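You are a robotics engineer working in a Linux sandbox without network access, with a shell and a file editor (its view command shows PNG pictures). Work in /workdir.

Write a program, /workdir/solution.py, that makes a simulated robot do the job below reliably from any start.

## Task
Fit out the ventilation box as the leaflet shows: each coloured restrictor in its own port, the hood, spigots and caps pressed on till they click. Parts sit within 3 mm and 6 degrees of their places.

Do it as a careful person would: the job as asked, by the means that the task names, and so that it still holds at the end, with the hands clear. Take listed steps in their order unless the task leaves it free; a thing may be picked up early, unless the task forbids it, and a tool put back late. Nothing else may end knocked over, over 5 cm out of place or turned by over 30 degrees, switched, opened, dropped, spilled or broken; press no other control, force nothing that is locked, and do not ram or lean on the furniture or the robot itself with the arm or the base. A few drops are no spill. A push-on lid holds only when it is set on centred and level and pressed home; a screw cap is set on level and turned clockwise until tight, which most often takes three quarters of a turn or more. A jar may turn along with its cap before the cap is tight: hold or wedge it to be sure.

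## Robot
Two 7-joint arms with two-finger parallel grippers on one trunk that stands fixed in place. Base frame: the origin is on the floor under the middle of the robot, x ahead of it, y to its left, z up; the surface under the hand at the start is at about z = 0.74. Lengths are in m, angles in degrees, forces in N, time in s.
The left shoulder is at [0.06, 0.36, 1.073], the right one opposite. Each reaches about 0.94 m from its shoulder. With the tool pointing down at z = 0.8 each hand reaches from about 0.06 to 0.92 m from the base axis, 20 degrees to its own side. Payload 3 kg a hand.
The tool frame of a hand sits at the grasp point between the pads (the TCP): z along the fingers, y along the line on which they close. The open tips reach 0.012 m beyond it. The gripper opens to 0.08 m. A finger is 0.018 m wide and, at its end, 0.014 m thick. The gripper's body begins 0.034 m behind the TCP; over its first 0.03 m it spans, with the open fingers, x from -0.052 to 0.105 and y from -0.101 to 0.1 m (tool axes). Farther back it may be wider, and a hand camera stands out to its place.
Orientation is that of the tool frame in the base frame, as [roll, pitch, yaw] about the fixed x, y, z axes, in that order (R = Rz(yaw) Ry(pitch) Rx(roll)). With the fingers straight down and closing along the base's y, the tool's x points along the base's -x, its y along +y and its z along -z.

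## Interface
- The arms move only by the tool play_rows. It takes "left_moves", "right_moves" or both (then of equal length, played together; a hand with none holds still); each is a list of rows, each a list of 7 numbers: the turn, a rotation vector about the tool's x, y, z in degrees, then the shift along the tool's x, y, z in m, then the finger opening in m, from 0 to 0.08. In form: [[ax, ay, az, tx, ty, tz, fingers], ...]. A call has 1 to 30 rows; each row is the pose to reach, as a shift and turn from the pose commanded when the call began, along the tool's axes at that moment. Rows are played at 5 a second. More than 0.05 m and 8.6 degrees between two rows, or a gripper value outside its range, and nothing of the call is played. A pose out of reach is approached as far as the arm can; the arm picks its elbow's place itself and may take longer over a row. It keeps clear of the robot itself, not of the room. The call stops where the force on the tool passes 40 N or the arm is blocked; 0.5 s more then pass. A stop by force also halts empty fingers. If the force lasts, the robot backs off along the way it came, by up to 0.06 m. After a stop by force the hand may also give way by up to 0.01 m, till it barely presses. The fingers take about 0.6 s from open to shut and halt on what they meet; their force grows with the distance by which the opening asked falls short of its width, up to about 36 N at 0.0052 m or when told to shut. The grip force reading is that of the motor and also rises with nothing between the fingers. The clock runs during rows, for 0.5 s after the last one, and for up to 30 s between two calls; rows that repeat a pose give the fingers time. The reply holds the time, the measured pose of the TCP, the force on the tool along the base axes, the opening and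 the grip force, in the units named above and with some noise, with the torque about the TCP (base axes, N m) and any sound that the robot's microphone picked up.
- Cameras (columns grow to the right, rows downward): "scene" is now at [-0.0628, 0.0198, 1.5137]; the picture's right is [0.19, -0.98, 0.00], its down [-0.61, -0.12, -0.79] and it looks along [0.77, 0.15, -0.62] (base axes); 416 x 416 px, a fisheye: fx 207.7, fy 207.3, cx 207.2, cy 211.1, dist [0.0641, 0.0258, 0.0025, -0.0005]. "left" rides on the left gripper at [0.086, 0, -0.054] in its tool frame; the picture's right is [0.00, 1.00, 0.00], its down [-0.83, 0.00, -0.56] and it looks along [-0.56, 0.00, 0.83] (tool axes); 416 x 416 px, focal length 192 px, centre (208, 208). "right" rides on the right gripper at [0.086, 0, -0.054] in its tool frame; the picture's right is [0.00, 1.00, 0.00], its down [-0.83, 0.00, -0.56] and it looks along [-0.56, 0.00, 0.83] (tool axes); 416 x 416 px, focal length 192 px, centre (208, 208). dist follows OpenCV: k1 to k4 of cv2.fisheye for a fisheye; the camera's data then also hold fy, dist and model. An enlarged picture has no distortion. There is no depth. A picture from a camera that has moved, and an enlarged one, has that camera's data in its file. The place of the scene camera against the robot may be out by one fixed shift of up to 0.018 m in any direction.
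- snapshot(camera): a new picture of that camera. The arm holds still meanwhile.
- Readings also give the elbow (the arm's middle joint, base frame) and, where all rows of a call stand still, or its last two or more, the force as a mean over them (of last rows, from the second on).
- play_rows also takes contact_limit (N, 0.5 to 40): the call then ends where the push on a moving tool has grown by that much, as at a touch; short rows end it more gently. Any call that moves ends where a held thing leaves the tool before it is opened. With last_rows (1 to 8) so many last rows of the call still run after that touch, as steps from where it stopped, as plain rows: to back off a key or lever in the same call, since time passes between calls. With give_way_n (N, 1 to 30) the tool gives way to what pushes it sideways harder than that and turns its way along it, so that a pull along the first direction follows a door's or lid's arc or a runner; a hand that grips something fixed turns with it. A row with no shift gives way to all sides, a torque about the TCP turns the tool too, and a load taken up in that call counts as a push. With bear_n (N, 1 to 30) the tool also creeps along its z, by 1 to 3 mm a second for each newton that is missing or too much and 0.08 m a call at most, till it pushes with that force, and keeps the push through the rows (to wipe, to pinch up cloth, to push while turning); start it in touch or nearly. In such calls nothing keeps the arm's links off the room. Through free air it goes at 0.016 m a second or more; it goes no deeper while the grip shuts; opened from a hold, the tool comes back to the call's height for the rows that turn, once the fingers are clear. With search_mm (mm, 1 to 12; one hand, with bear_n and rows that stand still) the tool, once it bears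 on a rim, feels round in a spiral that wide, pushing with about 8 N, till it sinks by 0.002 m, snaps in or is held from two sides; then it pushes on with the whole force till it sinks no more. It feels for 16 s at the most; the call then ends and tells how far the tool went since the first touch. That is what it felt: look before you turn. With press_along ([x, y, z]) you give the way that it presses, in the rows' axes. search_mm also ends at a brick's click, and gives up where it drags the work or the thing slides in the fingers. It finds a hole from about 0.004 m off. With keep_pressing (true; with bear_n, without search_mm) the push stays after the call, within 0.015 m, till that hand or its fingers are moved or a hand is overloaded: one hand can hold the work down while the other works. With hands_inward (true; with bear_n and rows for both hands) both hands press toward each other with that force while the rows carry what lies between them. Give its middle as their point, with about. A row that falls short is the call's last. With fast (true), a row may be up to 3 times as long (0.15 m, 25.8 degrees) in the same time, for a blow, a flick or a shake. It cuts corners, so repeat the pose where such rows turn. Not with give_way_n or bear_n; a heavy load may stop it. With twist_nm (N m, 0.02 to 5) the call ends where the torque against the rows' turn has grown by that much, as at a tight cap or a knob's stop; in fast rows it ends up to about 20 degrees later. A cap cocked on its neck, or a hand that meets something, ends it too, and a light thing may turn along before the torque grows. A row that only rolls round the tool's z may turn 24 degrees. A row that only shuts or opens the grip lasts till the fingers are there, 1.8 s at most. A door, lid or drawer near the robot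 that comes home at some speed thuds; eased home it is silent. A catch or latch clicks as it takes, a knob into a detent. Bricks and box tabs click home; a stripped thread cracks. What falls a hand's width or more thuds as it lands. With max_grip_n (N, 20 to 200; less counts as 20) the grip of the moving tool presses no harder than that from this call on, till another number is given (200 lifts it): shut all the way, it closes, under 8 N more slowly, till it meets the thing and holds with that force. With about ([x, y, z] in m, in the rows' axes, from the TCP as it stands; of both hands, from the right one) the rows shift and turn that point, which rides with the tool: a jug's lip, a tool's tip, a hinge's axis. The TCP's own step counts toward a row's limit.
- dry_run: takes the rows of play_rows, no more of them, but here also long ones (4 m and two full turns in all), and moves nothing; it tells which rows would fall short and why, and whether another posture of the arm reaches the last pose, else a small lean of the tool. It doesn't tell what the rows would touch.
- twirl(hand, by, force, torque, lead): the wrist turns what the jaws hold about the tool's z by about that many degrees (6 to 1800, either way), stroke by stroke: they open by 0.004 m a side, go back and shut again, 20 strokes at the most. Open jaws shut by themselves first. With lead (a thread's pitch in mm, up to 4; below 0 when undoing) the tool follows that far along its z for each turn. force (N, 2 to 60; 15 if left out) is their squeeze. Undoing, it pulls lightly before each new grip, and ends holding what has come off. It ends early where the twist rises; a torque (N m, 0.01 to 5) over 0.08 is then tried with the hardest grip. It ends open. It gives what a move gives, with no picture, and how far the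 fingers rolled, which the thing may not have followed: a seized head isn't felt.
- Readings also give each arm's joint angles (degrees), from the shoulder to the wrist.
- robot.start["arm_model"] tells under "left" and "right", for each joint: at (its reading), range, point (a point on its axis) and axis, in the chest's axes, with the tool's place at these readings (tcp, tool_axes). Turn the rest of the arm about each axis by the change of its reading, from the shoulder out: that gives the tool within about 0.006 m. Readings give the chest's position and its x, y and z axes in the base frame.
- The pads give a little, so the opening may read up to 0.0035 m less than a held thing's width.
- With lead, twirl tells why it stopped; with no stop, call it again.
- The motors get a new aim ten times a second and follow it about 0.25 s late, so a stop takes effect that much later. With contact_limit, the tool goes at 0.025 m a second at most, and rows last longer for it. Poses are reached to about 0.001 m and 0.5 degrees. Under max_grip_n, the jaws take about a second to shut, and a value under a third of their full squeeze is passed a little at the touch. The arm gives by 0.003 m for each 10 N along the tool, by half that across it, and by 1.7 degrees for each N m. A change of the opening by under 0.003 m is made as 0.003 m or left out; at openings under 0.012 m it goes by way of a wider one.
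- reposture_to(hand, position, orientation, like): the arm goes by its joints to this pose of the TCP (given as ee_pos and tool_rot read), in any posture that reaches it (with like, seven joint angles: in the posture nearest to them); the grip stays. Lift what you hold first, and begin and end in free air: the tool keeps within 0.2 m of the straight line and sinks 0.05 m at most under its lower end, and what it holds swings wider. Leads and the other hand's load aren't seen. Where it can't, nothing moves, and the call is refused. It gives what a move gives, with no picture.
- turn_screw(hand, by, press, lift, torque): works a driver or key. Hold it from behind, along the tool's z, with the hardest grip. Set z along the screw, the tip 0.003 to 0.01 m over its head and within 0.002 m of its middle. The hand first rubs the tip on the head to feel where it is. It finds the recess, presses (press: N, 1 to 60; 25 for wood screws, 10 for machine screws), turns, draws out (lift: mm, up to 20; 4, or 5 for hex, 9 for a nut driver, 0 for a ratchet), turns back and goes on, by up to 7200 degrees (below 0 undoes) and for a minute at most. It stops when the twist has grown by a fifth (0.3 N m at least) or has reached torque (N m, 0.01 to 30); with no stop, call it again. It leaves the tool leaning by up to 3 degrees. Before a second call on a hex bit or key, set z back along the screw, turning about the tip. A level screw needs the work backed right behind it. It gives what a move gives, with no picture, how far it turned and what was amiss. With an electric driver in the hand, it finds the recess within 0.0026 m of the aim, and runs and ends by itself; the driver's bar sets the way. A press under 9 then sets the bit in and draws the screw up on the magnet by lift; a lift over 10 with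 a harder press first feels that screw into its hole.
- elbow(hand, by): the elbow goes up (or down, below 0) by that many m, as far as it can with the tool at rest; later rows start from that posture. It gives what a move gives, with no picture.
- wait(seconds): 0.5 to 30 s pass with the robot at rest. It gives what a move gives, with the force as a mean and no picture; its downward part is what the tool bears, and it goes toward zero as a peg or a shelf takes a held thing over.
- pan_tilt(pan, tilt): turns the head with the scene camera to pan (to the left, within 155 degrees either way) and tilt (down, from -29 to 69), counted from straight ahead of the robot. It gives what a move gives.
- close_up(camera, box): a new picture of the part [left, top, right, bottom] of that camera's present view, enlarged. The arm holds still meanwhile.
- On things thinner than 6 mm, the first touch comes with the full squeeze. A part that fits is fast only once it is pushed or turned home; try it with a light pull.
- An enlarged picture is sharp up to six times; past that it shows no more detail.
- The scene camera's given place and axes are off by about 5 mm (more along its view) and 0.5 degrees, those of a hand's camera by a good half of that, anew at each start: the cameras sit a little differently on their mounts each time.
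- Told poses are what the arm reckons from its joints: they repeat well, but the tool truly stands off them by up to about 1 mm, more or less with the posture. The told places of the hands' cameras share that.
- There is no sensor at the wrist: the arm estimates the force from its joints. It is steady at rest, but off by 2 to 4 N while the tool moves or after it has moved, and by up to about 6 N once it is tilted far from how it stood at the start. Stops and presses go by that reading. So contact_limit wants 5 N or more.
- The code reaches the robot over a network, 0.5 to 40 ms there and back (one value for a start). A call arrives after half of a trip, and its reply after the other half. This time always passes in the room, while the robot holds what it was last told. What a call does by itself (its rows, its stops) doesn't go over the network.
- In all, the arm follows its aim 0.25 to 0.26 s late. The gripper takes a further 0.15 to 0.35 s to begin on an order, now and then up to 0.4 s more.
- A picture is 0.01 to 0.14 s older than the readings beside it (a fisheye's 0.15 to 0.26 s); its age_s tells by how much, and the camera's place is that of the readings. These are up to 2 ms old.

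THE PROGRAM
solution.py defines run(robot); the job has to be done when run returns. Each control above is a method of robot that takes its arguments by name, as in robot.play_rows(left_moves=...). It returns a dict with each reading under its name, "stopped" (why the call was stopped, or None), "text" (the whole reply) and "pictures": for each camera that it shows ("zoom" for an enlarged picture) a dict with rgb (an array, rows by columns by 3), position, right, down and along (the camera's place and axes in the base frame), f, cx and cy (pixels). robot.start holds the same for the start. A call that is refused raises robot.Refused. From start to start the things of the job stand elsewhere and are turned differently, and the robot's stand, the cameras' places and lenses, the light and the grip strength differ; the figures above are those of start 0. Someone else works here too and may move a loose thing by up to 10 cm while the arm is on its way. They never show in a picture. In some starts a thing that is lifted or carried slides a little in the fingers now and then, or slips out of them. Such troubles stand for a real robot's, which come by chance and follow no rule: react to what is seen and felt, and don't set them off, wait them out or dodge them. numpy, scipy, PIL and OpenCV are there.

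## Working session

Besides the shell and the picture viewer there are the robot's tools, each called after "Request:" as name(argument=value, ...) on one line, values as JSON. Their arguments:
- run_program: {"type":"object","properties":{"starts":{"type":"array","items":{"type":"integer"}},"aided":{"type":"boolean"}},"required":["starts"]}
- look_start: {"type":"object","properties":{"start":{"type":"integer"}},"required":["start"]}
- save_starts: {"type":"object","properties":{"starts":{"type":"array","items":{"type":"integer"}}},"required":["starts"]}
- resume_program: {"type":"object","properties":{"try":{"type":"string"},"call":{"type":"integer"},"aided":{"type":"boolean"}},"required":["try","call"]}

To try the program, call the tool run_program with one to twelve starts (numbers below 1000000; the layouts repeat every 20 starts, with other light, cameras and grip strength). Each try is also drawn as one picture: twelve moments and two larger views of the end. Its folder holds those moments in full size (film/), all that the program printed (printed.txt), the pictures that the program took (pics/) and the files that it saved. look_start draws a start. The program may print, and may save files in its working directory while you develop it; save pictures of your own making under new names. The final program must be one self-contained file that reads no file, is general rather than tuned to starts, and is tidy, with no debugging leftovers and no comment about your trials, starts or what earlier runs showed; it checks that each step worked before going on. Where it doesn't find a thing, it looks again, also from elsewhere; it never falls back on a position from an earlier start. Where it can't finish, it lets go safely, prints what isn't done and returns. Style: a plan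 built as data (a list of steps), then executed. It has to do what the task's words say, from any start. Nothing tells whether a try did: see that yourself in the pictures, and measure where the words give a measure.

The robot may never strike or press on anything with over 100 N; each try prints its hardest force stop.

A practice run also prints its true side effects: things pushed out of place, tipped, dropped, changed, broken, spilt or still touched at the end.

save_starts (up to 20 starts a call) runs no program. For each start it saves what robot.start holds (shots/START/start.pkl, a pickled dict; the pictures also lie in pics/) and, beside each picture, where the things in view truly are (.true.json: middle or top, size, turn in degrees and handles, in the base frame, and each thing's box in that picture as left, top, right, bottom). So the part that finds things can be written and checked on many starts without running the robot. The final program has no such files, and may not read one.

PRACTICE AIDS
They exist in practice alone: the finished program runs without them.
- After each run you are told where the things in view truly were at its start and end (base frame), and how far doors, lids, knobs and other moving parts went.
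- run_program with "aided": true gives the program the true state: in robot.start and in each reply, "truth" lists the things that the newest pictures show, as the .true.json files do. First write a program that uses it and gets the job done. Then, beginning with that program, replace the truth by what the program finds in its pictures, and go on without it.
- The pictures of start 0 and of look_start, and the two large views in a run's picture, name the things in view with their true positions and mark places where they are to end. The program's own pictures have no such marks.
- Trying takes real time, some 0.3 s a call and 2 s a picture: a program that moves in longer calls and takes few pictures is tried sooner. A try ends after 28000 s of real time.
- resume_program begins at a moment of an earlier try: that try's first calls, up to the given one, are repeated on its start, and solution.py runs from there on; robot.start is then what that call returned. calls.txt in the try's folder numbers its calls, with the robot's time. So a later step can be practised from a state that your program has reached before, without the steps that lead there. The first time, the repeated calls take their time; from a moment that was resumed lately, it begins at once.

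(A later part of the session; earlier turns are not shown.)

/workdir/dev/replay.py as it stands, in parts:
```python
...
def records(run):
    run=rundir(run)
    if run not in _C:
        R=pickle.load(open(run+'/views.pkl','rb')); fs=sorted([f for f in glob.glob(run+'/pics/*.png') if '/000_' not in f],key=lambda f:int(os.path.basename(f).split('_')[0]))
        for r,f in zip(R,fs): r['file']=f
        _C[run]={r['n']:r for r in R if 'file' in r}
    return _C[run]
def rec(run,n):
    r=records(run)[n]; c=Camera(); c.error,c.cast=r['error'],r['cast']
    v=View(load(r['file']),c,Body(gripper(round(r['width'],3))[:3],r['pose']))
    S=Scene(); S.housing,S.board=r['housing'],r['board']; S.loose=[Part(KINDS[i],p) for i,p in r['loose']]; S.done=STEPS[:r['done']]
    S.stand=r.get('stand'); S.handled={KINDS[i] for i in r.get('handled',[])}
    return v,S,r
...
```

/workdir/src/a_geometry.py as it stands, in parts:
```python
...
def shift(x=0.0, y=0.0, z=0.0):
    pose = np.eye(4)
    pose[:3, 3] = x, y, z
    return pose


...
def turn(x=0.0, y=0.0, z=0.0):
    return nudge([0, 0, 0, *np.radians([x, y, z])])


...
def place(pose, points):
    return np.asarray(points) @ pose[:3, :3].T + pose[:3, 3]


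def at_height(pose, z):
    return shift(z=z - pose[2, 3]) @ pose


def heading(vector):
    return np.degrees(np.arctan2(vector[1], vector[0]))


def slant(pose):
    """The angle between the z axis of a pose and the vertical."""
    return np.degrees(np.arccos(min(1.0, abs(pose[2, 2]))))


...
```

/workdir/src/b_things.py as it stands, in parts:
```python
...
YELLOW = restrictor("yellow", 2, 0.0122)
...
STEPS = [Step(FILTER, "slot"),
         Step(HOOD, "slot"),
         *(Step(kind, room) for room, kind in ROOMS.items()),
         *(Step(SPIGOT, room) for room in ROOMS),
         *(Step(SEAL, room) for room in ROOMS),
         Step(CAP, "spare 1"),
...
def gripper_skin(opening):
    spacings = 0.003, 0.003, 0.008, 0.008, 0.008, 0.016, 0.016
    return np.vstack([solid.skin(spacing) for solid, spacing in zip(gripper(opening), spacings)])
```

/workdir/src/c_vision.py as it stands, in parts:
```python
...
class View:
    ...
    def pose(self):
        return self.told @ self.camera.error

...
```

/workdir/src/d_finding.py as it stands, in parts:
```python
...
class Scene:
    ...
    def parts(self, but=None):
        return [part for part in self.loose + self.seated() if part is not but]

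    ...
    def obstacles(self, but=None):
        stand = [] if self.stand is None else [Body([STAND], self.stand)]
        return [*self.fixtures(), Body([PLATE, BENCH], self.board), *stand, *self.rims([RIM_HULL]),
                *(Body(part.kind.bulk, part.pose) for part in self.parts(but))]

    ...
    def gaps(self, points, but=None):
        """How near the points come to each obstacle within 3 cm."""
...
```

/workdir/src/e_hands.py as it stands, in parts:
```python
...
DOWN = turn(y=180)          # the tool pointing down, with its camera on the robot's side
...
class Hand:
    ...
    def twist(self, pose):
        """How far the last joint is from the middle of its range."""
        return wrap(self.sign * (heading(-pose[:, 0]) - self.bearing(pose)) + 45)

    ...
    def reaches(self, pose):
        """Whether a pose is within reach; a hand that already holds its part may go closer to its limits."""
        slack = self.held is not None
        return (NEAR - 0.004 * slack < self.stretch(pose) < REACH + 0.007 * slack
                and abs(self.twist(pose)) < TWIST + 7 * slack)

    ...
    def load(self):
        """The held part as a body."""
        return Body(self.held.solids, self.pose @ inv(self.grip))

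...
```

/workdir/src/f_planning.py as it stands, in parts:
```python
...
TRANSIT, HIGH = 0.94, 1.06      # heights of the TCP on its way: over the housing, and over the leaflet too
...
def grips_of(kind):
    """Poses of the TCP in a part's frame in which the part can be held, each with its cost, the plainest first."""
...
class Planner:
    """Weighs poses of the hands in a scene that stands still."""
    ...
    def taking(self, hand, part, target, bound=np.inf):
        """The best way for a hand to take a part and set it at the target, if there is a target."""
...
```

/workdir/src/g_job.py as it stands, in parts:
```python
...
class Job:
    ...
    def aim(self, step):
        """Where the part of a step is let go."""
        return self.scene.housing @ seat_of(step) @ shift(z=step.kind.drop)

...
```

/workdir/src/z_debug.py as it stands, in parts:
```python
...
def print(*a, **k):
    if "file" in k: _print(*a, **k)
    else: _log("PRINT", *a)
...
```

```bash
cd /workdir && cat src/c_vision.py
```

```text
# ---------------------------------------------------------------- pictures

# Colours as (log red/green, log blue/green) in a picture that is balanced on the board.
CHROMA = {"board": (0.32, -0.39), "table": (-0.27, 0.02), "grey": (0.06, -0.03), "blue": (-0.46, 0.49),
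          "green": (-0.80, -0.57), "yellow": (0.28, -1.15), "red": (1.25, -0.14), "orange": (0.79, -0.88)}
# The tints by which an edge of a colour may stand out, where that is not by the colour alone.
CUES = {"white": ["white", "grey", "light"], "black": ["black", "dark"], "green": ["green", "light"],
        "yellow": ["yellow", "light"], "red": ["red", "light", "warm"], "orange": ["orange", "warm"],
        "any": ["light", "dark"]}


def ramp(values, low, high):
    return np.clip((values - low) / (high - low), 0, 1)


def chroma_of(rgb):
    logs = np.log(rgb + 4)
    return logs[..., [0, 2]] - logs[..., [1]]


class Camera:
    """What is learnt about a hand's camera: its colour cast and how it sits on its mount."""

    def __init__(self):
        self.cast = np.zeros(2)
        self.error = np.eye(4)

    def balance(self, views):
        chroma = np.vstack([chroma_of(view.rgb).reshape(-1, 2) for view in views]) - CHROMA["board"]
        for tolerance in (0.2, 0.12):
            board = chroma[norm(chroma - self.cast, axis=1) < tolerance]
            if len(board) > 2000:
                self.cast = np.median(board, axis=0)


class View:
    """A picture of a hand's camera, with the gripper that is in its way."""

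    def __init__(self, picture, camera, hand):
        self.camera, self.hand = camera, hand
        self.rgb = cv2.GaussianBlur(np.asarray(picture["rgb"], np.float32), (0, 0), 0.7)
        self.f = picture["f"]
        self.centre = np.array([picture["cx"], picture["cy"]])
        self.size = np.array(self.rgb.shape[1::-1])
        self.told = shift(*picture["position"])
        axes = np.column_stack([picture[name] for name in ("right", "down", "along")])
        self.told[:3, :3] = Rotation.from_matrix(axes).as_matrix()
        self.tints = {}
        self.screens = []       # other bodies that are in its way

    @property
    def pose(self):
        return self.told @ self.camera.error

    def project(self, points):
        """Pixels of points, and the size of a pixel at each of them."""
        local = place(inv(self.pose), points)
        grain = np.maximum(local[..., 2], 1e-3) / self.f
        return self.centre + local[..., :2] / grain[..., None], grain

    def shows(self, points, bodies=()):
        pixels, _ = self.project(points)
        shown = ((pixels > 4) & (pixels < self.size - 4)).all(-1)
        for body, margin in [(self.hand, 0.0015)] + [(body, 0.0) for body in (*self.screens, *bodies)]:
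            back = inv(body.pose)
            eye, local = place(back, self.pose[:3, 3]), place(back, points)
            rays = unit(local - eye)
            towards = np.array([solid.middle for solid in body.solids]) - eye
            radii = np.array([solid.radius for solid in body.solids]) + margin
            crossed = (rays @ towards.T) ** 2 > (towards ** 2).sum(1) - radii ** 2
            for index in np.flatnonzero(crossed[shown].any(0)):
                near = shown & crossed[:, index]
                shown[near] = ~body.solids[index].hides(eye, local[near], margin)
        return shown

    @staticmethod
    def sample(image, pixels):
        pixels = (pixels - 0.5).clip(-10, 5000).astype(np.float32)
        return cv2.remap(image, pixels[..., 0], pixels[..., 1], cv2.INTER_LINEAR,
                         borderMode=cv2.BORDER_REPLICATE)

    def blind(self, bodies):
        """The pixels that the gripper or one of the bodies covers."""
        mask = np.zeros(self.rgb.shape[:2], np.uint8)
        for body in [self.hand, *bodies]:
            if (place(inv(self.pose) @ body.pose, body.solids[0].corners)[:, 2] > 0).all():
                mask |= silhouette(body.solids, body.pose, self)[0] > 0
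        return cv2.dilate(mask, np.ones((3, 3), np.uint8)) > 0

    def tint(self, name):
        """How much each pixel has of a colour, from 0 to 1; light, dark and warm count by contrast."""
        if not self.tints:
            chroma = chroma_of(self.rgb) - self.camera.cast.astype(np.float32)
            apart = {colour: norm(chroma - np.float32(spot), axis=-1) for colour, spot in CHROMA.items()}
            for colour in CHROMA:
                others = np.min([apart[other] for other in CHROMA if other != colour], axis=0)
                self.tints[colour] = ramp(others - apart[colour], -0.16, 0.16)
            light = np.log(self.rgb.mean(-1) + 4)
            usual = np.median(light)
            ground = self.tints["board"] > 0.8
            if ground.mean() > 0.1:
                usual = np.median(light[ground])
            dull = 1 - ramp(apart["grey"], 0.45, 0.7)
            self.tints["white"] = self.tints["grey"] * ramp(light - usual, -0.6, 0.1)
            self.tints["black"] = dull * ramp(usual - light + 0.3 * self.tints["grey"], 0.45, 1.0)
            self.tints.update(light=2.5 * light, dark=-2.5 * light, warm=3 * chroma[..., 0])
        return self.tints[name]


# ---------------------------------------------------------------- fitting models to edges

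Edges = namedtuple("Edges", "points pixels normals grain tints")
Fit = namedtuple("Fit", "pose support length")


def strokes(starts, ends, tints, pose, view):
    """Points every few pixels along segments that run clockwise round a region in the picture."""
    (first, _), (last, _) = view.project(place(pose, starts)), view.project(place(pose, ends))
    lengths = norm(last - first, axis=1).clip(1e-6, 2000)
    walked = np.cumsum(lengths)
    spacing = max(2.0, walked[-1] / 1500)
    marks = np.arange(spacing / 2, walked[-1], spacing)
    index = np.searchsorted(walked, marks)
    share = 1 - (walked[index] - marks) / lengths[index]
    points = starts[index] + share[:, None] * (ends - starts)[index]
    normals = unit(last - first)[index][:, ::-1] * (1, -1)
    pixels, grain = view.project(place(pose, points))
    return Edges(points, pixels, normals, grain, np.asarray(tints)[index])


def pick_edges(edges, chosen):
    return Edges(*(column[chosen] for column in edges))


def join_edges(sets):
    return Edges(*map(np.concatenate, zip(*sets)))


def silhouette(solids, pose, view):
    """The pixels that solids cover, and the segments round each solid."""
    mask = np.zeros(view.rgb.shape[:2], np.float32)
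    starts, ends = [], []
    pixels, _ = view.project(place(pose, np.vstack([solid.corners for solid in solids])))
    pixels = pixels.clip(-5000, 5000).astype(np.float32)
    for solid, flat in zip(solids, np.split(pixels, np.cumsum([len(s.corners) for s in solids]))):
        order = cv2.convexHull(flat, returnPoints=False).ravel()
        cv2.fillConvexPoly(mask, np.int32(flat[order] * 16 - 8), 1.0, shift=4)
        starts.append(solid.corners[order])
        ends.append(solid.corners[np.roll(order, -1)])
    return mask, np.vstack(starts), np.vstack(ends)


def part_edges(kind, pose, view):
    mask, starts, ends = silhouette(kind.solids, pose, view)
    tint = "any" if kind is CAP and pose[2, 3] > DECK - 0.03 else kind.colour
    edges = strokes(starts, ends, [tint] * len(starts), pose, view)
    if not len(edges.points):
        return edges
    beside = edges.pixels[:, None] + edges.normals[:, None] * np.array([[2.0], [3.0]])
    return pick_edges(edges, view.sample(mask, beside).max(1) < 0.5)


def housing_edges(pose, view):
    loops = [(loop[::-1], tint) for loops, tint in ((DISCS, "dark"), (LABELS, "light"), ([TOP], "grey"))
             for loop in loops]
    edges = strokes(np.vstack([loop for loop, _ in loops]),
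                    np.vstack([np.roll(loop, -1, axis=0) for loop, _ in loops]),
                    [tint for loop, tint in loops for _ in loop], pose, view)
    eye = place(inv(pose), view.pose[:3, 3])
    at_rim = edges.points + (eye - edges.points) * COLLAR / eye[2]
    from_port = norm(at_rim[:, None, :2] - np.array(list(PORTS.values())), axis=-1).min(1)
    # The top's outline stands out only where no side wall shows beside it.
    inward = np.where(abs(edges.points[:, 1:2]) > TOP[2, 1] - 1e-6, (0, -1, 0), (-1, 0, 0)) * np.sign(edges.points)
    seen = {"dark": from_port < BORE - 0.001, "light": from_port > 0.026,
            "grey": ((eye - edges.points) * inward).sum(1) > 0}
    return pick_edges(edges, np.select([edges.tints == tint for tint in seen], list(seen.values()), False))


def match(edges, view, reach, slide):
    """Find each edge point in the picture, within reach of where the best common slide puts it.

    Returns how far out each was found, in pixels, and how clear it is, from 0 to 1.
    """
    grain = np.median(edges.grain)
    reach, slide = max(1.5, reach / grain), int(slide / grain)
    half = int(2 * (reach + 1.42 * slide)) + 7
    steps = np.arange(-half, half + 1) / 2
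    pixels = edges.pixels[:, None] + steps[:, None] * edges.normals[:, None]
    colour = view.sample(view.rgb, pixels)
    sharp = norm(colour[:, 5:-3] - colour[:, 3:-5], axis=-1)
    right = np.zeros(sharp.shape)
    for name in set(edges.tints):
        chosen = edges.tints == name
        for cue in CUES.get(name, [name]):
            tint = view.sample(view.tint(cue), pixels[chosen])
            right[chosen] = np.clip(tint[:, :-8] - tint[:, 8:], right[chosen], 1)
    steps, half = steps[4:-4], half - 4
    clear = right * sharp / (sharp + 6)
    rows = np.arange(len(clear))
    expected = np.zeros(len(clear))
    if slide:
        stride = max(1, slide // 12)
        line = np.arange(-(slide // stride), slide // stride + 1) * stride
        out = np.array(list(itertools.product(line, line))) @ edges.normals.T
        wide = cv2.dilate(clear, np.ones((1, 2 * stride + 1)))
        wide = cv2.blur(wide, (3, 1))
        expected = out[wide[rows, np.rint(2 * out).astype(int) + half].sum(1).argmax()]
    near = abs(steps - expected[:, None]) <= reach
    best = np.where(near, sharp * np.sqrt(right), 0).argmax(1).clip(1, len(steps) - 2)
    before, peak, after = (sharp[rows, best + i] for i in (-1, 0, 1))
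    between = np.clip((after - before) / (2 * np.maximum(2 * peak - before - after, 1e-3)), -1, 1)
    return steps[best] + between / 2, clear[rows, best] * near[rows, best]


def fit(edges_of, guess, views, freedom, bodies=(), slide=0.008, about=np.eye(4), start=None):
    """Move a model from guess until its edges lie on those of the pictures.

    freedom holds how far it may be expected to shift (m) and turn (degrees) along and about the axes
    of about, a frame in the model. Outlines may also lie a little outside or inside the model all round.
    The result's support is the share of the visible edge that was found.
    """
    spread = np.r_[freedom[:3], np.radians(freedom[3:]), 0.7]
    base, off = guess @ about, inv(about)
    step = np.zeros(6) if start is None else step_of(inv(base) @ start @ inv(off))
    support = length = swell = 0.0
    for reach, slide in ((slide / 2, slide), (slide / 3, 0), (0.002, 0), (0.0012, 0), (0.0008, 0)):
        pose = base @ nudge(step) @ off
        found = []
        for view in views:
            edges = edges_of(pose, view)
            edges = pick_edges(edges, view.shows(place(pose, edges.points), bodies))
            if len(edges.points) < 10:
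                continue
            out, clear = match(edges, view, reach, slide)
            seen = edges.pixels + out[:, None] * edges.normals - view.centre
            planes = unit(np.c_[edges.normals, -(edges.normals * seen).sum(1) / view.f])
            to_model = inv(base) @ view.pose
            planes = planes @ to_model[:3, :3].T
            found.append(np.c_[place(off, edges.points), planes, planes @ to_model[:3, 3],
                               0.0001 + 0.35 * edges.grain, clear, np.full(len(out), 1 / len(out)), edges.grain])
        if not found:
            return Fit(pose, 0.0, 0.0)
        found = np.vstack(found)
        points, planes, (offsets, noise, clear, share, grain) = found[:, :3], found[:, 3:6], found[:, 6:].T
        for _ in range(5):
            moved = place(nudge(step), points)
            misses = (moved * planes).sum(1) - offsets + swell * noise
            weights = 40 * share * clear / noise ** 2 / (1 + (misses / np.maximum(reach / 3, noise)) ** 2) ** 2
            slopes = np.c_[planes, np.cross(moved - step[:3], planes), noise]
            change = np.linalg.solve(slopes.T @ (weights[:, None] * slopes) + np.diag(spread ** -2.0),
                                     -slopes.T @ (weights * misses) - np.r_[step, swell] / spread ** 2)
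            step = np.r_[step[:3] + change[:3], step_of(nudge(change[:6]) @ nudge(step))[3:]]
            swell += change[6]
        support = float(np.mean((clear > 0.15) & (abs(misses) < 0.0004 + noise)))
        length = float(2 * grain.sum())
    return Fit(base @ nudge(step) @ off, support, length)


def calibrate(camera, views, guess):
    """Find how a camera sits on its mount from its views of the housing. Returns the housing, or None."""
    marks, sights = TOP * 0.6, []
    for view in views:
        best = max((fit(housing_edges, guess, [view], (0.02, 0.02, 0.02, 1.5, 1.5, 3), slide=0.012,
                        start=guess @ shift(z=z)) for z in (-0.006, 0, 0.006)), key=lambda f: f.support)
        if best.support > 0.55:
            sights.append((view.told, place(inv(view.pose) @ best.pose, marks)))
    if len(sights) < 3:
        return None
    usual = np.array([0.003, 0.003, 0.005, 0.004, 0.004, 0.004, 0.1, 0.1, 0.0002, 0.0005, 0.0005, 0.1])

    def misses(numbers):
        housing = place(guess @ nudge(numbers[6:]), marks)
        apart = [place(told @ nudge(numbers[:6]), seen) - housing for told, seen in sights]
        return np.r_[np.ravel(apart) / 0.0006, numbers / usual]

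    numbers = least_squares(misses, np.zeros(12), loss="soft_l1", f_scale=2.0, x_scale=0.005).x
    camera.error = nudge(numbers[:6])
    return guess @ nudge(numbers[6:])
```

```bash
cd /workdir && cat src/d_finding.py; cat dev/replay.py; cat /tmp/t44.py; cat dev/res.py
```

```text
# ---------------------------------------------------------------- finding things

WORKSPACE = (0.15, 1.15), (-0.75, 0.85)
CELL = 0.004


def plan_view(views, image_of, z, screens=()):
    """What the views show of the level z, as seen from above; 0 where nothing is seen."""
    points = lattice(*WORKSPACE, z, CELL)
    total, weight = 0.0, 1.0
    for view in views:
        pixels, grain = view.project(points)
        share = view.shows(points.reshape(-1, 3), screens).reshape(grain.shape) / grain ** 2
        total, weight = total + share * view.sample(image_of(view), pixels), weight + share
    return points, np.float32(total / weight)


def find_housing(views, seated=()):
    """Look for a grey top with six dark ports and a slot. seated holds the bodies that ride on it."""
    points, dark = plan_view(views, lambda view: view.tint("black"), DECK)
    _, grey = plan_view(views, lambda view: view.tint("grey") * (1 - view.tint("black")), DECK)
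    patch = lattice((-0.22, 0.221), (-0.22, 0.221), -0.001, CELL)
    peaks = []
    for yaw in range(0, 360, 4):
        local = place(turn(z=-yaw), patch)
        from_port = norm(local[..., None, :2] - np.array(list(PORTS.values())), axis=-1).min(-1)
        holes = (from_port < 0.014) | ((abs(local[..., 0] - SLOT) < 0.006) & (abs(local[..., 1]) < 0.06))
        beyond = CASE.distance(local)
        top, around = (beyond < 0) & (from_port > 0.026) & ~holes, (beyond > 0.005) & (beyond < 0.02)
        score = (cv2.filter2D(dark, -1, np.float32(holes / holes.sum()))
                 + cv2.filter2D(grey, -1, np.float32(top / top.sum() - 0.5 * around / around.sum())))
        peaks.append((score.max(), shift(*points.reshape(-1, 3)[score.argmax()]) @ turn(z=yaw)))
    guesses = [pose for _, pose in sorted(peaks, key=lambda peak: -peak[0])[:3]]
    guesses.append(guesses[0] @ shift(x=0.03) @ turn(z=180))
    fits = [fit(housing_edges, guess, [view], (0.01, 0.01, 0.003, 0.5, 0.5, 3),
                [Body(body.solids, guess @ body.pose) for body in seated], slide=0.012)
            for guess in guesses for view in views]
    best = max(fits, key=lambda found: (found.support - 0.4) * found.length)
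    if best.support < 0.45 or best.length < 0.3:
        return None
    return shift(*best.pose[:2, 3], DECK) @ turn(z=heading(best.pose[:, 0]))


def find_board(views, housing):
    points, brown = plan_view(views, lambda view: view.tint("board"), BOARD, [Body([CASE, INLET], housing)])
    mask = cv2.morphologyEx(np.uint8(brown > 0.6), cv2.MORPH_OPEN, np.ones((4, 4), np.uint8))
    mask |= CASE.distance(place(inv(housing), points)) < 0.01
    _, labels, sizes, _ = cv2.connectedComponentsWithStats(mask)
    largest = labels == 1 + sizes[1:, cv2.CC_STAT_AREA].argmax()
    middle, size, yaw = cv2.minAreaRect(np.float32(points[largest][:, :2]))
    if size[0] > size[1]:
        size, yaw = size[::-1], yaw - 90
    if abs(np.array(size) - 2 * BOARD_HALF).max() > 0.03:
        return None
    return shift(*middle, BOARD) @ turn(z=wrap(yaw, 180))


def hints(kind, view, blind, spots, attitudes):
    """Poses on the spots in which a part would be filled with its colour in the view."""
    tint = view.tint(kind.colour) * ~blind
    apart = cv2.distanceTransform(np.uint8(cv2.blur(tint, (2, 2)) < 0.5), cv2.DIST_L2, 3)
    pixels, grain = view.project(spots + (0, 0, kind.size[2] / 2))
    spots = spots[(view.sample(apart, pixels) * grain < 0.03) & ((pixels > 0) & (pixels < view.size)).all(-1)]
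    if not len(spots):
        return []
    spots = spots[::1 + len(spots) // 30000]
    tint = (tint + cv2.dilate(tint, np.ones((3, 3), np.uint8))) / 2 + np.float32(0.3) * blind
    tint = np.pad(tint[1:-1, 1:-1], 1, constant_values=0.3)
    scores = []
    for attitude in attitudes:
        skin = place(attitude, kind.skin)
        pattern = np.vstack([spread_out(skin, 24), spread_out(skin[skin[:, 2] > skin[:, 2].max() - 0.003], 24)])
        scores.append(view.sample(tint, view.project(spots[:, None] + pattern)[0]).mean(1))
    best, poses = np.max(scores, axis=0), []
    if kind is CAP:     # it hardly differs from the housing in colour
        contrast = cv2.morphologyEx(view.tint("light"), cv2.MORPH_GRADIENT, np.ones((4, 4))).clip(0, 0.5)
        best *= 0.5 + view.sample(contrast, view.project(spots[:, None] + circle(0.029, 0.0136))[0]).mean(1)
    while best.max() > 0.45 and len(poses) < kind.count + 2:
        index = best.argmax()
        poses.append(shift(*spots[index]) @ attitudes[np.argmax([score[index] for score in scores])])
        best[norm(spots - spots[index], axis=1) < kind.size[1] * 0.7] = 0
    return poses


def rests_on(bodies, kind, pose):
    """The ways in which a part may come to rest on the bodies from about this pose, flat or leaning."""
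    middle = place(pose, (0, 0, kind.size[2] / 2))
    points = place(pose, kind.skin)
    points = points[points[:, 2] < middle[2]]
    rise = level(points, bodies) - points[:, 2]
    plane = np.c_[np.ones(len(points)), (points - middle)[:, :2]]
    slopes = []
    for weight in ((0, 0), (0.006, 0), (-0.006, 0), (0, 0.006), (0, -0.006)):
        slope = linprog((1, *weight), -plane, -rise, bounds=[(None, None), (-0.5, 0.5), (-0.5, 0.5)]).x
        if all(norm(slope[1:] - other[1:]) > 0.08 for other in slopes):
            slopes.append(slope)
    return [shift(*middle + (0, 0, up)) @ nudge([0, 0, 0, along_y, -along_x, 0]) @ shift(*-middle) @ pose
            for up, along_x, along_y in slopes]


def along_bar(kind, pose, view):
    """The pose of a restrictor turned so that its bar lies where the hole has the colour of the disc."""
    *_, crossbar, knob = kind.solids
    hole = crossbar.corners[:, 0].max()
    radii = np.linspace(0.0069, hole - 0.0007, 6)
    rings = np.array([circle(radius, 0.005, 360) for radius in (*radii, hole + 0.0012)])
    centred = fit(partial(part_edges, kind), pose, [view], (0.001, 0.001, 0.0003, 0.3, 0.3, 0.01), slide=0.002).pose
    points = place(centred, rings)
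    shown = view.shows(points.reshape(-1, 3), [Body([knob], centred)]).reshape(rings.shape[:2])[:-1]
    colours = np.log(view.sample(view.rgb, view.project(points)[0]) + 4)
    unlike = norm(colours[:-1] - np.median(colours[-1], axis=0), axis=-1).clip(0, 0.7) * shown
    votes = shown * unlike.sum(1, keepdims=True) / shown.sum(1, keepdims=True).clip(1) - unlike
    wide = np.degrees(np.arcsin(0.0024 / radii))[:, None]
    scores = [(votes * ramp(wide - abs(wrap(np.arange(360) - yaw, 180)), -5, 5)).sum() for yaw in range(180)]
    return pose @ turn(z=np.argmax(scores))


@dataclass(eq=False)
class Part:
    kind: Kind
    pose: np.ndarray


class Scene:
    """What is known of the room: the housing, the board, the loose parts and the steps done."""

    def __init__(self):
        self.housing = self.board = self.stand = None
        self.loose, self.done = [], []
        self.handled = set()    # the kinds of which a part was carried, and so may lie on the housing

    def seated(self):
        return [Part(step.kind, self.housing @ seat_of(step)) for step in self.done]

    def parts(self, but=None):
        return [part for part in self.loose + self.seated() if part is not but]

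    def fixtures(self):
        return [Body([CASE, INLET], self.housing), Body([LEAFLET], self.board)]

    def rims(self, solids):
        return [Body(solids, self.housing @ shift(*port)) for port in PORTS.values()]

    def obstacles(self, but=None):
        stand = [] if self.stand is None else [Body([STAND], self.stand)]
        return [*self.fixtures(), Body([PLATE, BENCH], self.board), *stand, *self.rims([RIM_HULL]),
                *(Body(part.kind.bulk, part.pose) for part in self.parts(but))]

    def screens(self, but=None):
        """The bodies that can hide something from a camera."""
        return [*self.fixtures(), *self.rims(RIM), *(Body(part.kind.solids, part.pose) for part in self.parts(but))]

    def gaps(self, points, but=None):
        """How near the points come to each obstacle within 3 cm."""
        gaps = []
        for body in self.obstacles(but):
            local = place(inv(body.pose), points)
            for solid in body.solids:
                near = local[((local > solid.corners.min(0) - 0.03) & (local < solid.corners.max(0) + 0.03)).all(1)]
                gaps.append(solid.distance(near).min(initial=0.03))
        return np.array(gaps)

    def rests(self, kind, pose):
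        """How a part may rest at about this pose: on the board, over its edge, or on the housing."""
        flat = shift(*pose[:3, 3]) @ turn(z=heading(pose[:, 0]))
        if pose[2, 3] < DECK - 0.03:
            return rests_on([Body([PLATE, BENCH], self.board)], kind, flat)
        supports = [Body([CASE], self.housing), Body([BENCH], self.board), *self.rims(RIM),
                    *(Body(part.kind.bulk, part.pose) for part in self.seated())]
        places = [self.housing @ shift(*spot, kind.seat) for spot in PLACES.values()]
        return [*rests_on(supports, kind, flat), at_height(flat, DECK),
                *(at_height(flat, spot[2, 3]) for spot in places if norm((spot - pose)[:2, 3]) < 0.008)]

    def measure(self, kind, pose, views, but=None, slide=0.008):
        """Fit a part that rests near the pose."""
        screens, edges_of = self.screens(but), partial(part_edges, kind)
        fits = []
        for rest in self.rests(kind, pose):
            for tilt in (4,) if slant(rest) > 2 else (0.6,) if rest[2, 3] < DECK - 0.03 else (0.6, 4):
                freedom = 0.006, 0.006, 0.0004 + 0.0003 * tilt, tilt, tilt, 8
                fits.append(fit(edges_of, rest, views, freedom, screens, slide))
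        best = max(fits, key=lambda found: found.support - 0.003 * slant(found.pose))
        if kind.barred and best.support > 0.3:
            turned = along_bar(kind, best.pose, views[0])
            best = fit(edges_of, turned, views, (0.001, 0.001, 0.0003, 0.5, 0.5, 0.01), screens, 0.002)
        return best

    def edges(self, pose, view):
        """The edges of the housing, and of the parts that are fast on it, that the view shows."""
        parts = [Body(step.kind.solids, pose @ seat_of(step)) for step in self.done]
        edges = housing_edges(pose, view)
        sets = [pick_edges(edges, view.shows(place(pose, edges.points), parts))]
        for step, part in zip(self.done, parts):
            if step.kind in (HOOD, SPIGOT):
                edges = part_edges(step.kind, part.pose, view)
                shown = view.shows(place(part.pose, edges.points), [other for other in parts if other is not part])
                sets.append(pick_edges(edges._replace(points=place(seat_of(step), edges.points)), shown))
        return join_edges(sets)

    def track(self, view, place_name, play=0.005):
        """Measure the housing anew, most exactly at one of its places. Returns the fit's support."""
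        about = shift(*PLACES[place_name])
        found = fit(self.edges, at_height(self.housing, DECK), [view], (play, play, 0.0008, 0.2, 0.2, 300 * play),
                    slide=play + 0.001, about=about)
        support = found.support * min(1, found.length / 0.2)
        if support > 0.45:
            self.housing = shift(*(found.pose @ about)[:3, 3]) @ turn(z=heading(found.pose[:, 0])) @ inv(about)
        return support

    def missing(self, kind):
        return kind.count - sum(part.kind is kind for part in self.parts())

    def taken(self, kind, pose):
        """Whether a part at this pose would lie in something known."""
        points = place(pose, spread_out(kind.skin, 60))
        bodies = self.fixtures() + [Body([part.kind.hull], part.pose) for part in self.parts()]
        return any(np.mean(solid.distance(place(inv(body.pose), points)) < 0.001) > 0.4
                   for body in bodies for solid in body.solids)

    def candidates(self, kind, view):
        """Fits of parts of a kind to what the view shows on the board and the table, or on the housing."""
        attitudes = [turn(z=yaw) for yaw in range(0, 180, 180 if kind.round else 5)]
        blind = view.blind(self.screens())
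        if kind.colour == "white":
            blind |= silhouette([BENCH], self.board, view)[0] == 0
        poses = hints(kind, view, blind, place(self.board, lattice((-0.30, 0.29), (-0.53, 0.53), 0, 0.003)), attitudes)
        if kind in self.handled:
            blind = view.blind([Body(part.kind.solids, part.pose) for part in self.parts()])
            deck = lattice((-0.15, 0.18), (-0.1, 0.1), 0.004, 0.003)
            poses += hints(kind, view, blind, place(self.housing, deck), attitudes)
        return [self.measure(kind, pose, [view], slide=0.005) for pose in poses]

    def discover(self, views):
        """Add the parts that the views show and that are not yet accounted for."""
        for kind in filter(self.missing, KINDS):
            fits = [found for view in views for found in self.candidates(kind, view)
                    if found.support > 0.5 and found.length > 0.1]
            for found in sorted(fits, key=lambda found: -found.support * min(found.length, 0.18)):
                if self.missing(kind) and not self.taken(kind, found.pose):
                    self.loose.append(Part(kind, found.pose))
                    if kind is FILTER and self.stand is None:
                        self.stand = found.pose
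import sys; sys.path.insert(0,'/workdir/dev')
from core import *
import pickle
def rundir(run): return run if '/' in run else sorted(glob.glob('/workdir/runs/'+run+'*'))[0]
_C={}
def records(run):
    run=rundir(run)
    if run not in _C:
        R=pickle.load(open(run+'/views.pkl','rb')); fs=sorted([f for f in glob.glob(run+'/pics/*.png') if '/000_' not in f],key=lambda f:int(os.path.basename(f).split('_')[0]))
        for r,f in zip(R,fs): r['file']=f
        _C[run]={r['n']:r for r in R if 'file' in r}
    return _C[run]
def rec(run,n):
    r=records(run)[n]; c=Camera(); c.error,c.cast=r['error'],r['cast']
    v=View(load(r['file']),c,Body(gripper(round(r['width'],3))[:3],r['pose']))
    S=Scene(); S.housing,S.board=r['housing'],r['board']; S.loose=[Part(KINDS[i],p) for i,p in r['loose']]; S.done=STEPS[:r['done']]
    S.stand=r.get('stand'); S.handled={KINDS[i] for i in r.get('handled',[])}
    return v,S,r
if __name__=='__main__':
    ims=[]
    for a in sys.argv[3:]:
        run,n=(a.split(':') if ':' in a else (sys.argv[1],a))
        R=records(run); n=min(R,key=lambda k:abs(k-int(n))); im=cv2.resize(load(R[n]['file'])['rgb'],(416,416)); cv2.putText(im,str(n),(3,15),0,.5,(255,255,0)); ims.append(im)
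    s=float(os.environ.get('SC',.75)); show(cv2.resize(grid(ims,int(sys.argv[2])),None,fx=s,fy=s,interpolation=cv2.INTER_AREA))
import sys; sys.path.insert(0,'/workdir/dev')
from replay import *
class Rb: start=pickle.load(open('/workdir/shots/7/start.pkl','rb'))
for run,n in (('024_start147',410),('024_start147',445)):
    R=records(run); n=min(R,key=lambda k:abs(k-n)); v,S,r=rec(run,n)
    if not any(p.kind is SPIGOT for p in S.loose): S.discover([v])
    J=Job(Rb); J.scene=S; part=[p for p in S.loose if p.kind is SPIGOT][0]; print(n,part.pose[:3,3],slant(part.pose),part.pose[:3,2])
    P=Planner(S); tgt=J.aim(STEPS[r['done']])
    for h in J.hands:
        for t in (None,tgt):
            c=P.taking(h,part,t); print(h.side,t is None,c.cost,c.grip is not None and (slant(c.grip),h.twist(part.pose@c.grip)))
    h=J.hands[1]
    for cost,g in grips_of(SPIGOT):
        p=part.pose@g; st=min(h.stretch(at_height(p,z)) for z in np.linspace(p[2,3],TRANSIT,4))
        if st>.205: print('%.0f tw%.0f st%.3f gap%.1f'%(slant(g),h.twist(p),st,1000*S.gaps(place(p,gripper_skin(SPIGOT.span)),part).min()),end=' | ')
    print()
"""python dev/res.py RUN N code.py : solution.py = debug build + state of the view nearest before call N + code (def go(job, robot))"""
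import sys,os,base64,pickle,glob
import numpy as np
run=sorted(glob.glob('/workdir/runs/'+sys.argv[1]+'*'))[0]; n=int(sys.argv[2])
R=pickle.load(open(run+'/views.pkl','rb')); before=[r for r in R if r['n']<=n]
L=lambda x: x.tolist() if isinstance(x,np.ndarray) else x
r=before[-1]
st=dict(cams={h:[(L(q['error']),L(q['cast'])) for q in before if q['hand']==h][-1] for h in('left','right')},housing=L(r['housing']),board=L(r['board']),
  loose=[(i,L(p)) for i,p in r['loose']],done=r['done'],stand=L(r['stand']),handled=r['handled'],hand=r['hand'],held=r['held'],grip=L(r['grip']))
src=''.join(open(f).read() for f in sorted(glob.glob('/workdir/src/[a-z]_*.py')))
open('/workdir/solution.py','w').write(src+'''
_ST=%r
def _run(robot):
    robot.start=dict(robot.start); A=lambda x: None if x is None else np.array(x)
    robot.start.setdefault("chest position",[0,0,1.073]); robot.start.setdefault("arm_model",{"left":{"point":[0,[.06,.36,0]]},"right":{"point":[0,[.06,-.36,0]]}})
    job=Job(robot); s=job.scene
    for h in job.hands:
        h.camera.error,h.camera.cast=map(A,_ST["cams"][h.side]); h.opening=round(h.width,3)
        if h.side==_ST["hand"]:
            job.busy=h
            if _ST["held"] is not None and h.opening<KINDS[_ST["held"]].width+.002: h.held,h.grip,h.opening=KINDS[_ST["held"]],A(_ST["grip"]),0.0
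    s.housing,s.board,s.stand=A(_ST["housing"]),A(_ST["board"]),A(_ST["stand"]); s.loose=[Part(KINDS[i],A(p)) for i,p in _ST["loose"]]
    s.done=STEPS[:_ST["done"]]; s.handled={KINDS[i] for i in _ST["handled"]}
    go(job,robot)
def rest(job,count=99):
    for step in STEPS[len(job.scene.done):][:count]:
        if not job.attempt(step.kind.name+" at "+step.place,partial(job.carry_out,step)): break
'''%st+open(sys.argv[3]).read())
print(st['hand'],st['done'],st['held'])
```

```bash
cd /workdir && cat > /tmp/t45.py <<'E'
import sys; sys.path.insert(0,'/workdir/dev')
from replay import *
class Rb: start=pickle.load(open('/workdir/shots/7/start.pkl','rb'))
run='027_start158'
R=records(run); n=max(R); v,S,r=rec(run,n)
print(n,r['done'])
for p in S.loose: print(p.kind.name,p.pose[:3,3].round(3),round(slant(p.pose),1), place(inv(S.board),p.pose[:3,3]).round(3), place(inv(S.housing),p.pose[:3,3]).round(3))
print('housing',S.housing[:3,3],heading(S.housing[:,0]),'board',S.board[:3,3],heading(S.board[:,0]))
J=Job(Rb); J.scene=S; part=[p for p in S.loose if p.kind is YELLOW][0]
P=Planner(S); tgt=J.aim(STEPS[4])
for h in J.hands:
    for t in (None,tgt):
        c=P.taking(h,part,t); print(h.side,t is None,c.cost,c.grip is not None and (slant(c.grip),h.twist(part.pose@c.grip)))
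obs=S.obstacles(part); names=[]
for i,b in enumerate(obs):
    for s in b.solids: names.append(i)
for h in J.hands:
  out=[]
  for cost,g in grips_of(YELLOW):
    p=part.pose@g
    ok=all(h.reaches(at_height(p,z)) for z in np.linspace(p[2,3],TRANSIT,4))
    gp=S.gaps(place(p,gripper_skin(YELLOW.span)),part)
    out.append((gp.min(),slant(g),h.twist(p),ok,int(gp.argmin()),heading(p[:,1])))
  for o in sorted(out,reverse=True)[:12]: print(h.side,np.round(o,4))
E
python /tmp/t45.py; python dev/replay.py 027_start158 3 0 1 2 3 4 129; tail -30 runs/027_start158/printed.txt
```

```text
129 3
yellow restrictor [ 0.64 -0.13  0.75] 0.0 [ 0.   -0.21 -0.  ] [ 0.23  0.06 -0.08]
red restrictor [0.45 0.25 0.75] 0.2 [-0.2   0.17 -0.  ] [-0.15 -0.14 -0.08]
spigot [ 0.44 -0.08  0.75] 0.1 [-0.2  -0.17 -0.  ] [ 0.18 -0.15 -0.08]
spigot [ 0.41 -0.22  0.75] 0.3 [-0.22 -0.3  -0.  ] [ 0.32 -0.17 -0.08]
spigot [ 0.52 -0.14  0.75] 0.2 [-0.11 -0.22 -0.  ] [ 0.24 -0.06 -0.08]
spigot [ 0.38 -0.32  0.75] 0.1 [-0.25 -0.41  0.  ] [ 0.42 -0.19 -0.08]
seal [ 0.51 -0.34  0.75] 0.0 [-0.12 -0.42 -0.  ] [ 0.43 -0.06 -0.08]
seal [ 0.52 -0.22  0.75] 0.0 [-0.11 -0.31 -0.  ] [ 0.32 -0.06 -0.08]
seal [ 0.63 -0.32  0.75] 0.1 [ 0.  -0.4 -0. ] [ 0.41  0.06 -0.08]
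cap [0.45 0.33 0.75] 0.0 [-0.2   0.24 -0.  ] [-0.23 -0.15 -0.08]
cap [0.5  0.51 0.75] 16.7 [-0.16  0.43  0.  ] [-0.41 -0.1  -0.08]
seal [ 0.6  -0.22  0.75] 0.1 [-0.03 -0.3  -0.  ] [ 0.31  0.02 -0.08]
housing [0.59 0.09 0.83] -92.03010800050163 board [0.64 0.08 0.75] -2.101654052734375
left True inf False
left False inf False
right True inf False
right False inf False
left [ -0.    38.   -40.5    1.     0.   -35.88]
left [ -0.    26.   -30.5    0.    18.   -25.88]
left [ -0.    26.   149.5    0.    18.   154.12]
left [-0.   14.   39.5   0.    2.   44.12]
left [  -0.      0.   -150.49    0.      2.   -145.88]
left [ -0.    14.   149.5    1.     2.   154.12]
left [ -0.    14.   -30.5    1.     2.   -25.88]
left [-0.   26.   49.5   0.    2.   54.12]
left [ -0.    26.   -20.5    0.     2.   -15.88]
left [ -0.    26.   159.5    0.     2.   164.12]
left [ -0.    38.   139.5    1.    26.   144.12]
left [ -0.01  38.   -30.51   0.    18.   -25.88]
right [  -0.     38.   -167.8     0.      0.    -35.88]
right [  -0.     26.   -177.8     0.     18.    -25.88]
right [ -0.    26.     2.2    1.    18.   154.12]
right [ -0.    14.   112.2    1.     2.    44.12]
right [  -0.      0.    -57.81    1.      2.   -145.88]
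right [ -0.    14.     2.19   1.     2.   154.12]
right [  -0.     14.   -177.81    0.      2.    -25.88]
right [ -0.    26.   102.2    1.     2.    54.12]
right [ -0.    26.   172.2    0.     2.   -15.88]
right [ -0.    26.    -7.8    1.     2.   164.12]
right [ -0.    38.    12.2    1.    26.   144.12]
right [  -0.01   38.   -177.8     0.     18.    -25.88]
done 4
```

View /tmp/a.png

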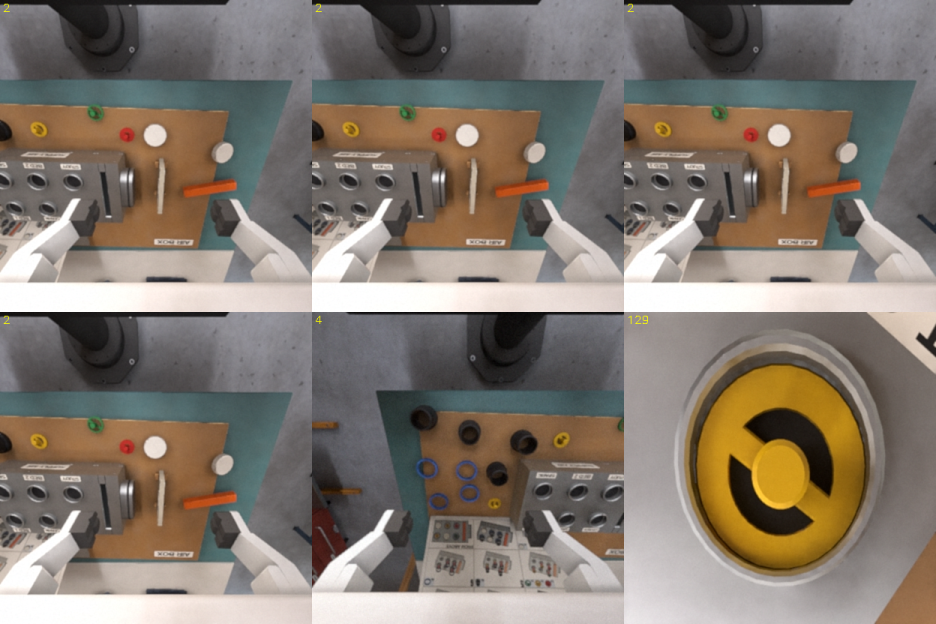

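```bash
cd /workdir && cat >> /tmp/t45.py <<'E'
print('----')
lab=['case','inlet','leaflet','plate','bench','stand']+['rim']*6
for p in S.parts(part): lab+= [p.kind.name+str(np.round(p.pose[:2,3],2))]*len(p.kind.bulk)
h=J.hands[1]
out=[]
for angle in range(0,360,5):
  for lean in (0,7,14,20,26,32,38,45):
    g=turn(z=angle) @ shift(0, 0, YELLOW.grip + abs(lean) * 0.0001) @ turn(y=lean) @ DOWN
    for sg in (1,-1):
      p=part.pose@(g if sg==1 else g@turn(z=180))
      gp=S.gaps(place(p,gripper_skin(YELLOW.span)),part)
      fixed=gp[:12].min()
      if fixed>0.0: out.append((round(1000*gp.min(),1),round(1000*fixed,1),angle,lean,sg,lab[gp.argmin()],[all(h.reaches(at_height(p,z)) for z in np.linspace(p[2,3],TRANSIT,4)) for h in J.hands]))
for o in sorted(out,reverse=True)[:40]: print(*o)
print(len(out))
E
python /tmp/t45.py | sed -n '/----/,$p'
```

```text
----
1.8 2.8 65 32 1 spigot[ 0.52 -0.14] [False, False]
0.3 2.8 65 32 -1 seal[ 0.6  -0.22] [False, True]
-1.6 0.5 70 26 1 spigot[ 0.52 -0.14] [False, False]
-1.6 0.5 70 26 -1 spigot[ 0.52 -0.14] [False, True]
-2.3 6.5 65 38 1 spigot[ 0.52 -0.14] [False, False]
-3.5 2.8 60 45 1 spigot[ 0.52 -0.14] [False, False]
-3.8 2.4 70 32 1 spigot[ 0.52 -0.14] [False, False]
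-4.1 2.4 70 32 -1 spigot[ 0.52 -0.14] [False, True]
-6.6 3.8 70 38 1 spigot[ 0.52 -0.14] [False, False]
-7.3 8.6 65 45 1 spigot[ 0.52 -0.14] [False, False]
-10.2 2.5 70 45 1 spigot[ 0.52 -0.14] [False, False]
11
```

```bash
cd /workdir && sed -n '1,/^J=Job/p' /tmp/t45.py > /tmp/t46.py && cat >> /tmp/t46.py <<'E'
lab=['case','inlet','leaflet','plate','bench','stand']+['rim']*6
for p in S.parts(part): lab+= [p.kind.name+str(np.round(p.pose[:2,3],2))]*len(p.kind.bulk)
out=[]
for up in (0,0.003):
 for side in (0,-8,8,-15,15):
  best=[]
  for angle in range(0,360,10):
   for lean in (0,-14,14,-26,26):
      g=turn(z=angle) @ shift(0, 0, YELLOW.grip + up+abs(lean) * 0.0001) @ turn(x=side)@ turn(y=lean) @ DOWN
      p=part.pose@g
      ok=[all(h.reaches(at_height(p,z)) for z in np.linspace(p[2,3],TRANSIT,4)) for h in J.hands]
      if not any(ok): continue
      gp=S.gaps(place(p,gripper_skin(YELLOW.span)),part)
      best.append((round(1000*gp.min(),1),round(1000*gp[:3].min(),1),angle,lean,lab[gp.argmin()],ok))
  print(up,side); 
  for o in sorted(best,reverse=True)[:3]: print('   ',*o)
E
python /tmp/t46.py | tail -42; grep -n -i "leaflet" shots/18/pics/000_scene.true.json | head; python - <<'E'
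import json
for s in (18,):
    t=json.load(open(f'/workdir/shots/{s}/pics/000_scene.true.json'))
    for x in (t if isinstance(t,list) else t.get('things',t)): print(x)
E
```

```text
seal [ 0.6  -0.22  0.75] 0.1 [-0.03 -0.3  -0.  ] [ 0.31  0.02 -0.08]
housing [0.59 0.09 0.83] -92.03010800050163 board [0.64 0.08 0.75] -2.101654052734375
0 0
    -1.6 0.5 250 -26 spigot[ 0.52 -0.14] [False, True]
    -2.5 -2.5 140 14 leaflet [False, True]
    -3.3 -3.3 310 0 leaflet [False, True]
0 -8
    0.5 0.5 310 -14 leaflet [False, True]
    -1.4 -1.4 310 0 case [False, True]
    -2.1 -1.7 300 0 spigot[ 0.52 -0.14] [False, True]
0 8
    0.5 0.5 130 14 leaflet [False, True]
    0.1 0.1 140 14 case [False, True]
    -1.4 -1.4 140 26 leaflet [False, True]
0 -15
    4.3 6.4 300 -14 plate [False, True]
    4.3 4.8 310 -14 plate [False, True]
    0.7 0.7 300 -26 leaflet [False, True]
0 15
    4.6 6.8 140 26 plate [False, True]
    4.3 7.5 130 14 plate [False, True]
    4.3 6.0 120 14 plate [True, True]
0.003 0
    0.5 1.9 250 -26 spigot[ 0.52 -0.14] [False, True]
    -1.1 -1.1 140 14 leaflet [False, True]
    -2.4 -2.4 250 -14 leaflet [True, True]
0.003 -8
    1.8 1.8 310 -14 leaflet [False, True]
    -0.2 -0.2 310 0 case [False, True]
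    -1.7 -1.7 300 0 case [False, True]
0.003 8
    1.8 1.8 130 14 leaflet [False, True]
    0.1 0.1 140 14 case [False, True]
    -0.0 -0.0 140 26 leaflet [False, True]
0.003 -15
    6.8 7.8 300 -14 spigot[ 0.52 -0.14] [False, True]
    6.2 6.2 310 -14 leaflet [False, True]
    2.1 2.1 300 -26 leaflet [False, True]
0.003 15
    7.4 7.4 140 26 case [False, True]
    7.3 7.5 130 14 plate [False, True]
    6.8 7.8 120 14 spigot[ 0.52 -0.14] [True, True]
{'name': 'air distribution housing', 'centre': [0.588, 0.095, 0.793], 'size': [0.35, 0.19, 0.089], 'yaw': -92.0, 'tilt': 0, 'foot_top_z': [0.749, 0.838], 'box': [157, 173, 236, 218]}
{'name': 'pleated filter', 'centre': [0.591, 0.345, 0.785], 'size': [0.012, 0.14, 0.072], 'yaw': -92.0, 'tilt': 0, 'foot_top_z': [0.749, 0.821], 'box': [139, 177, 152, 209]}
{'name': 'green flow restrictor', 'centre': [0.394, 0.18, 0.76], 'size': [0.04, 0.04, 0.022], 'yaw': 54.0, 'tilt': 0, 'foot_top_z': [0.749, 0.771], 'box': [169, 229, 178, 237]}
{'name': 'yellow flow restrictor', 'centre': [0.642, -0.134, 0.76], 'size': [0.04, 0.04, 0.022], 'yaw': 172.0, 'tilt': 0, 'foot_top_z': [0.749, 0.771]}
{'name': 'red flow restrictor', 'centre': [0.451, 0.255, 0.76], 'size': [0.04, 0.04, 0.022], 'yaw': 73.0, 'tilt': 0, 'foot_top_z': [0.749, 0.771], 'box': [155, 217, 164, 225]}
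{'name': 'yellow flow restrictor', 'centre': [0.436, 0.026, 0.76], 'size': [0.04, 0.04, 0.022], 'yaw': 31.0, 'tilt': 0, 'foot_top_z': [0.749, 0.771], 'box': [206, 223, 216, 230]}
{'name': 'blue duct seal', 'centre': [0.524, -0.223, 0.754], 'size': [0.059, 0.059, 0.011], 'yaw': -92.0, 'tilt': 0, 'foot_top_z': [0.749, 0.76], 'box': [260, 208, 272, 219]}
{'name': 'blue duct seal', 'centre': [0.516, -0.335, 0.754], 'size': [0.059, 0.059, 0.011], 'yaw': 21.0, 'tilt': 0, 'foot_top_z': [0.749, 0.76], 'box': [283, 210, 296, 222]}
{'name': 'blue duct seal', 'centre': [0.601, -0.214, 0.754], 'size': [0.059, 0.059, 0.011], 'yaw': -11.0, 'tilt': 0, 'foot_top_z': [0.749, 0.76], 'box': [256, 196, 269, 206]}
{'name': 'blue duct seal', 'centre': [0.633, -0.311, 0.754], 'size': [0.059, 0.059, 0.011], 'yaw': -63.0, 'tilt': 0, 'foot_top_z': [0.749, 0.76], 'box': [274, 192, 286, 203]}
{'name': 'orange filter hood', 'centre': [0.619, 0.495, 0.759], 'size': [0.026, 0.156, 0.021], 'yaw': -169.0, 'tilt': 0, 'foot_top_z': [0.749, 0.77], 'box': [106, 187, 136, 195]}
{'name': 'black duct spigot', 'centre': [0.438, -0.079, 0.774], 'size': [0.058, 0.058, 0.05], 'yaw': 17.0, 'tilt': 0, 'foot_top_z': [0.749, 0.799], 'box': [229, 217, 242, 234]}
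{'name': 'black duct spigot', 'centre': [0.414, -0.216, 0.774], 'size': [0.058, 0.058, 0.05], 'yaw': 53.0, 'tilt': 0, 'foot_top_z': [0.749, 0.799], 'box': [260, 223, 275, 239]}
{'name': 'black duct spigot', 'centre': [0.38, -0.323, 0.774], 'size': [0.058, 0.058, 0.05], 'yaw': -143.0, 'tilt': 0, 'foot_top_z': [0.749, 0.799], 'box': [285, 230, 301, 248]}
{'name': 'black duct spigot', 'centre': [0.526, -0.138, 0.774], 'size': [0.058, 0.058, 0.05], 'yaw': -92.0, 'tilt': 0, 'foot_top_z': [0.749, 0.799], 'box': [241, 202, 255, 218]}
{'name': 'white blanking cap', 'centre': [0.451, 0.33, 0.757], 'size': [0.058, 0.058, 0.016], 'yaw': -92.0, 'tilt': 0, 'foot_top_z': [0.749, 0.765], 'box': [137, 213, 149, 225]}
```

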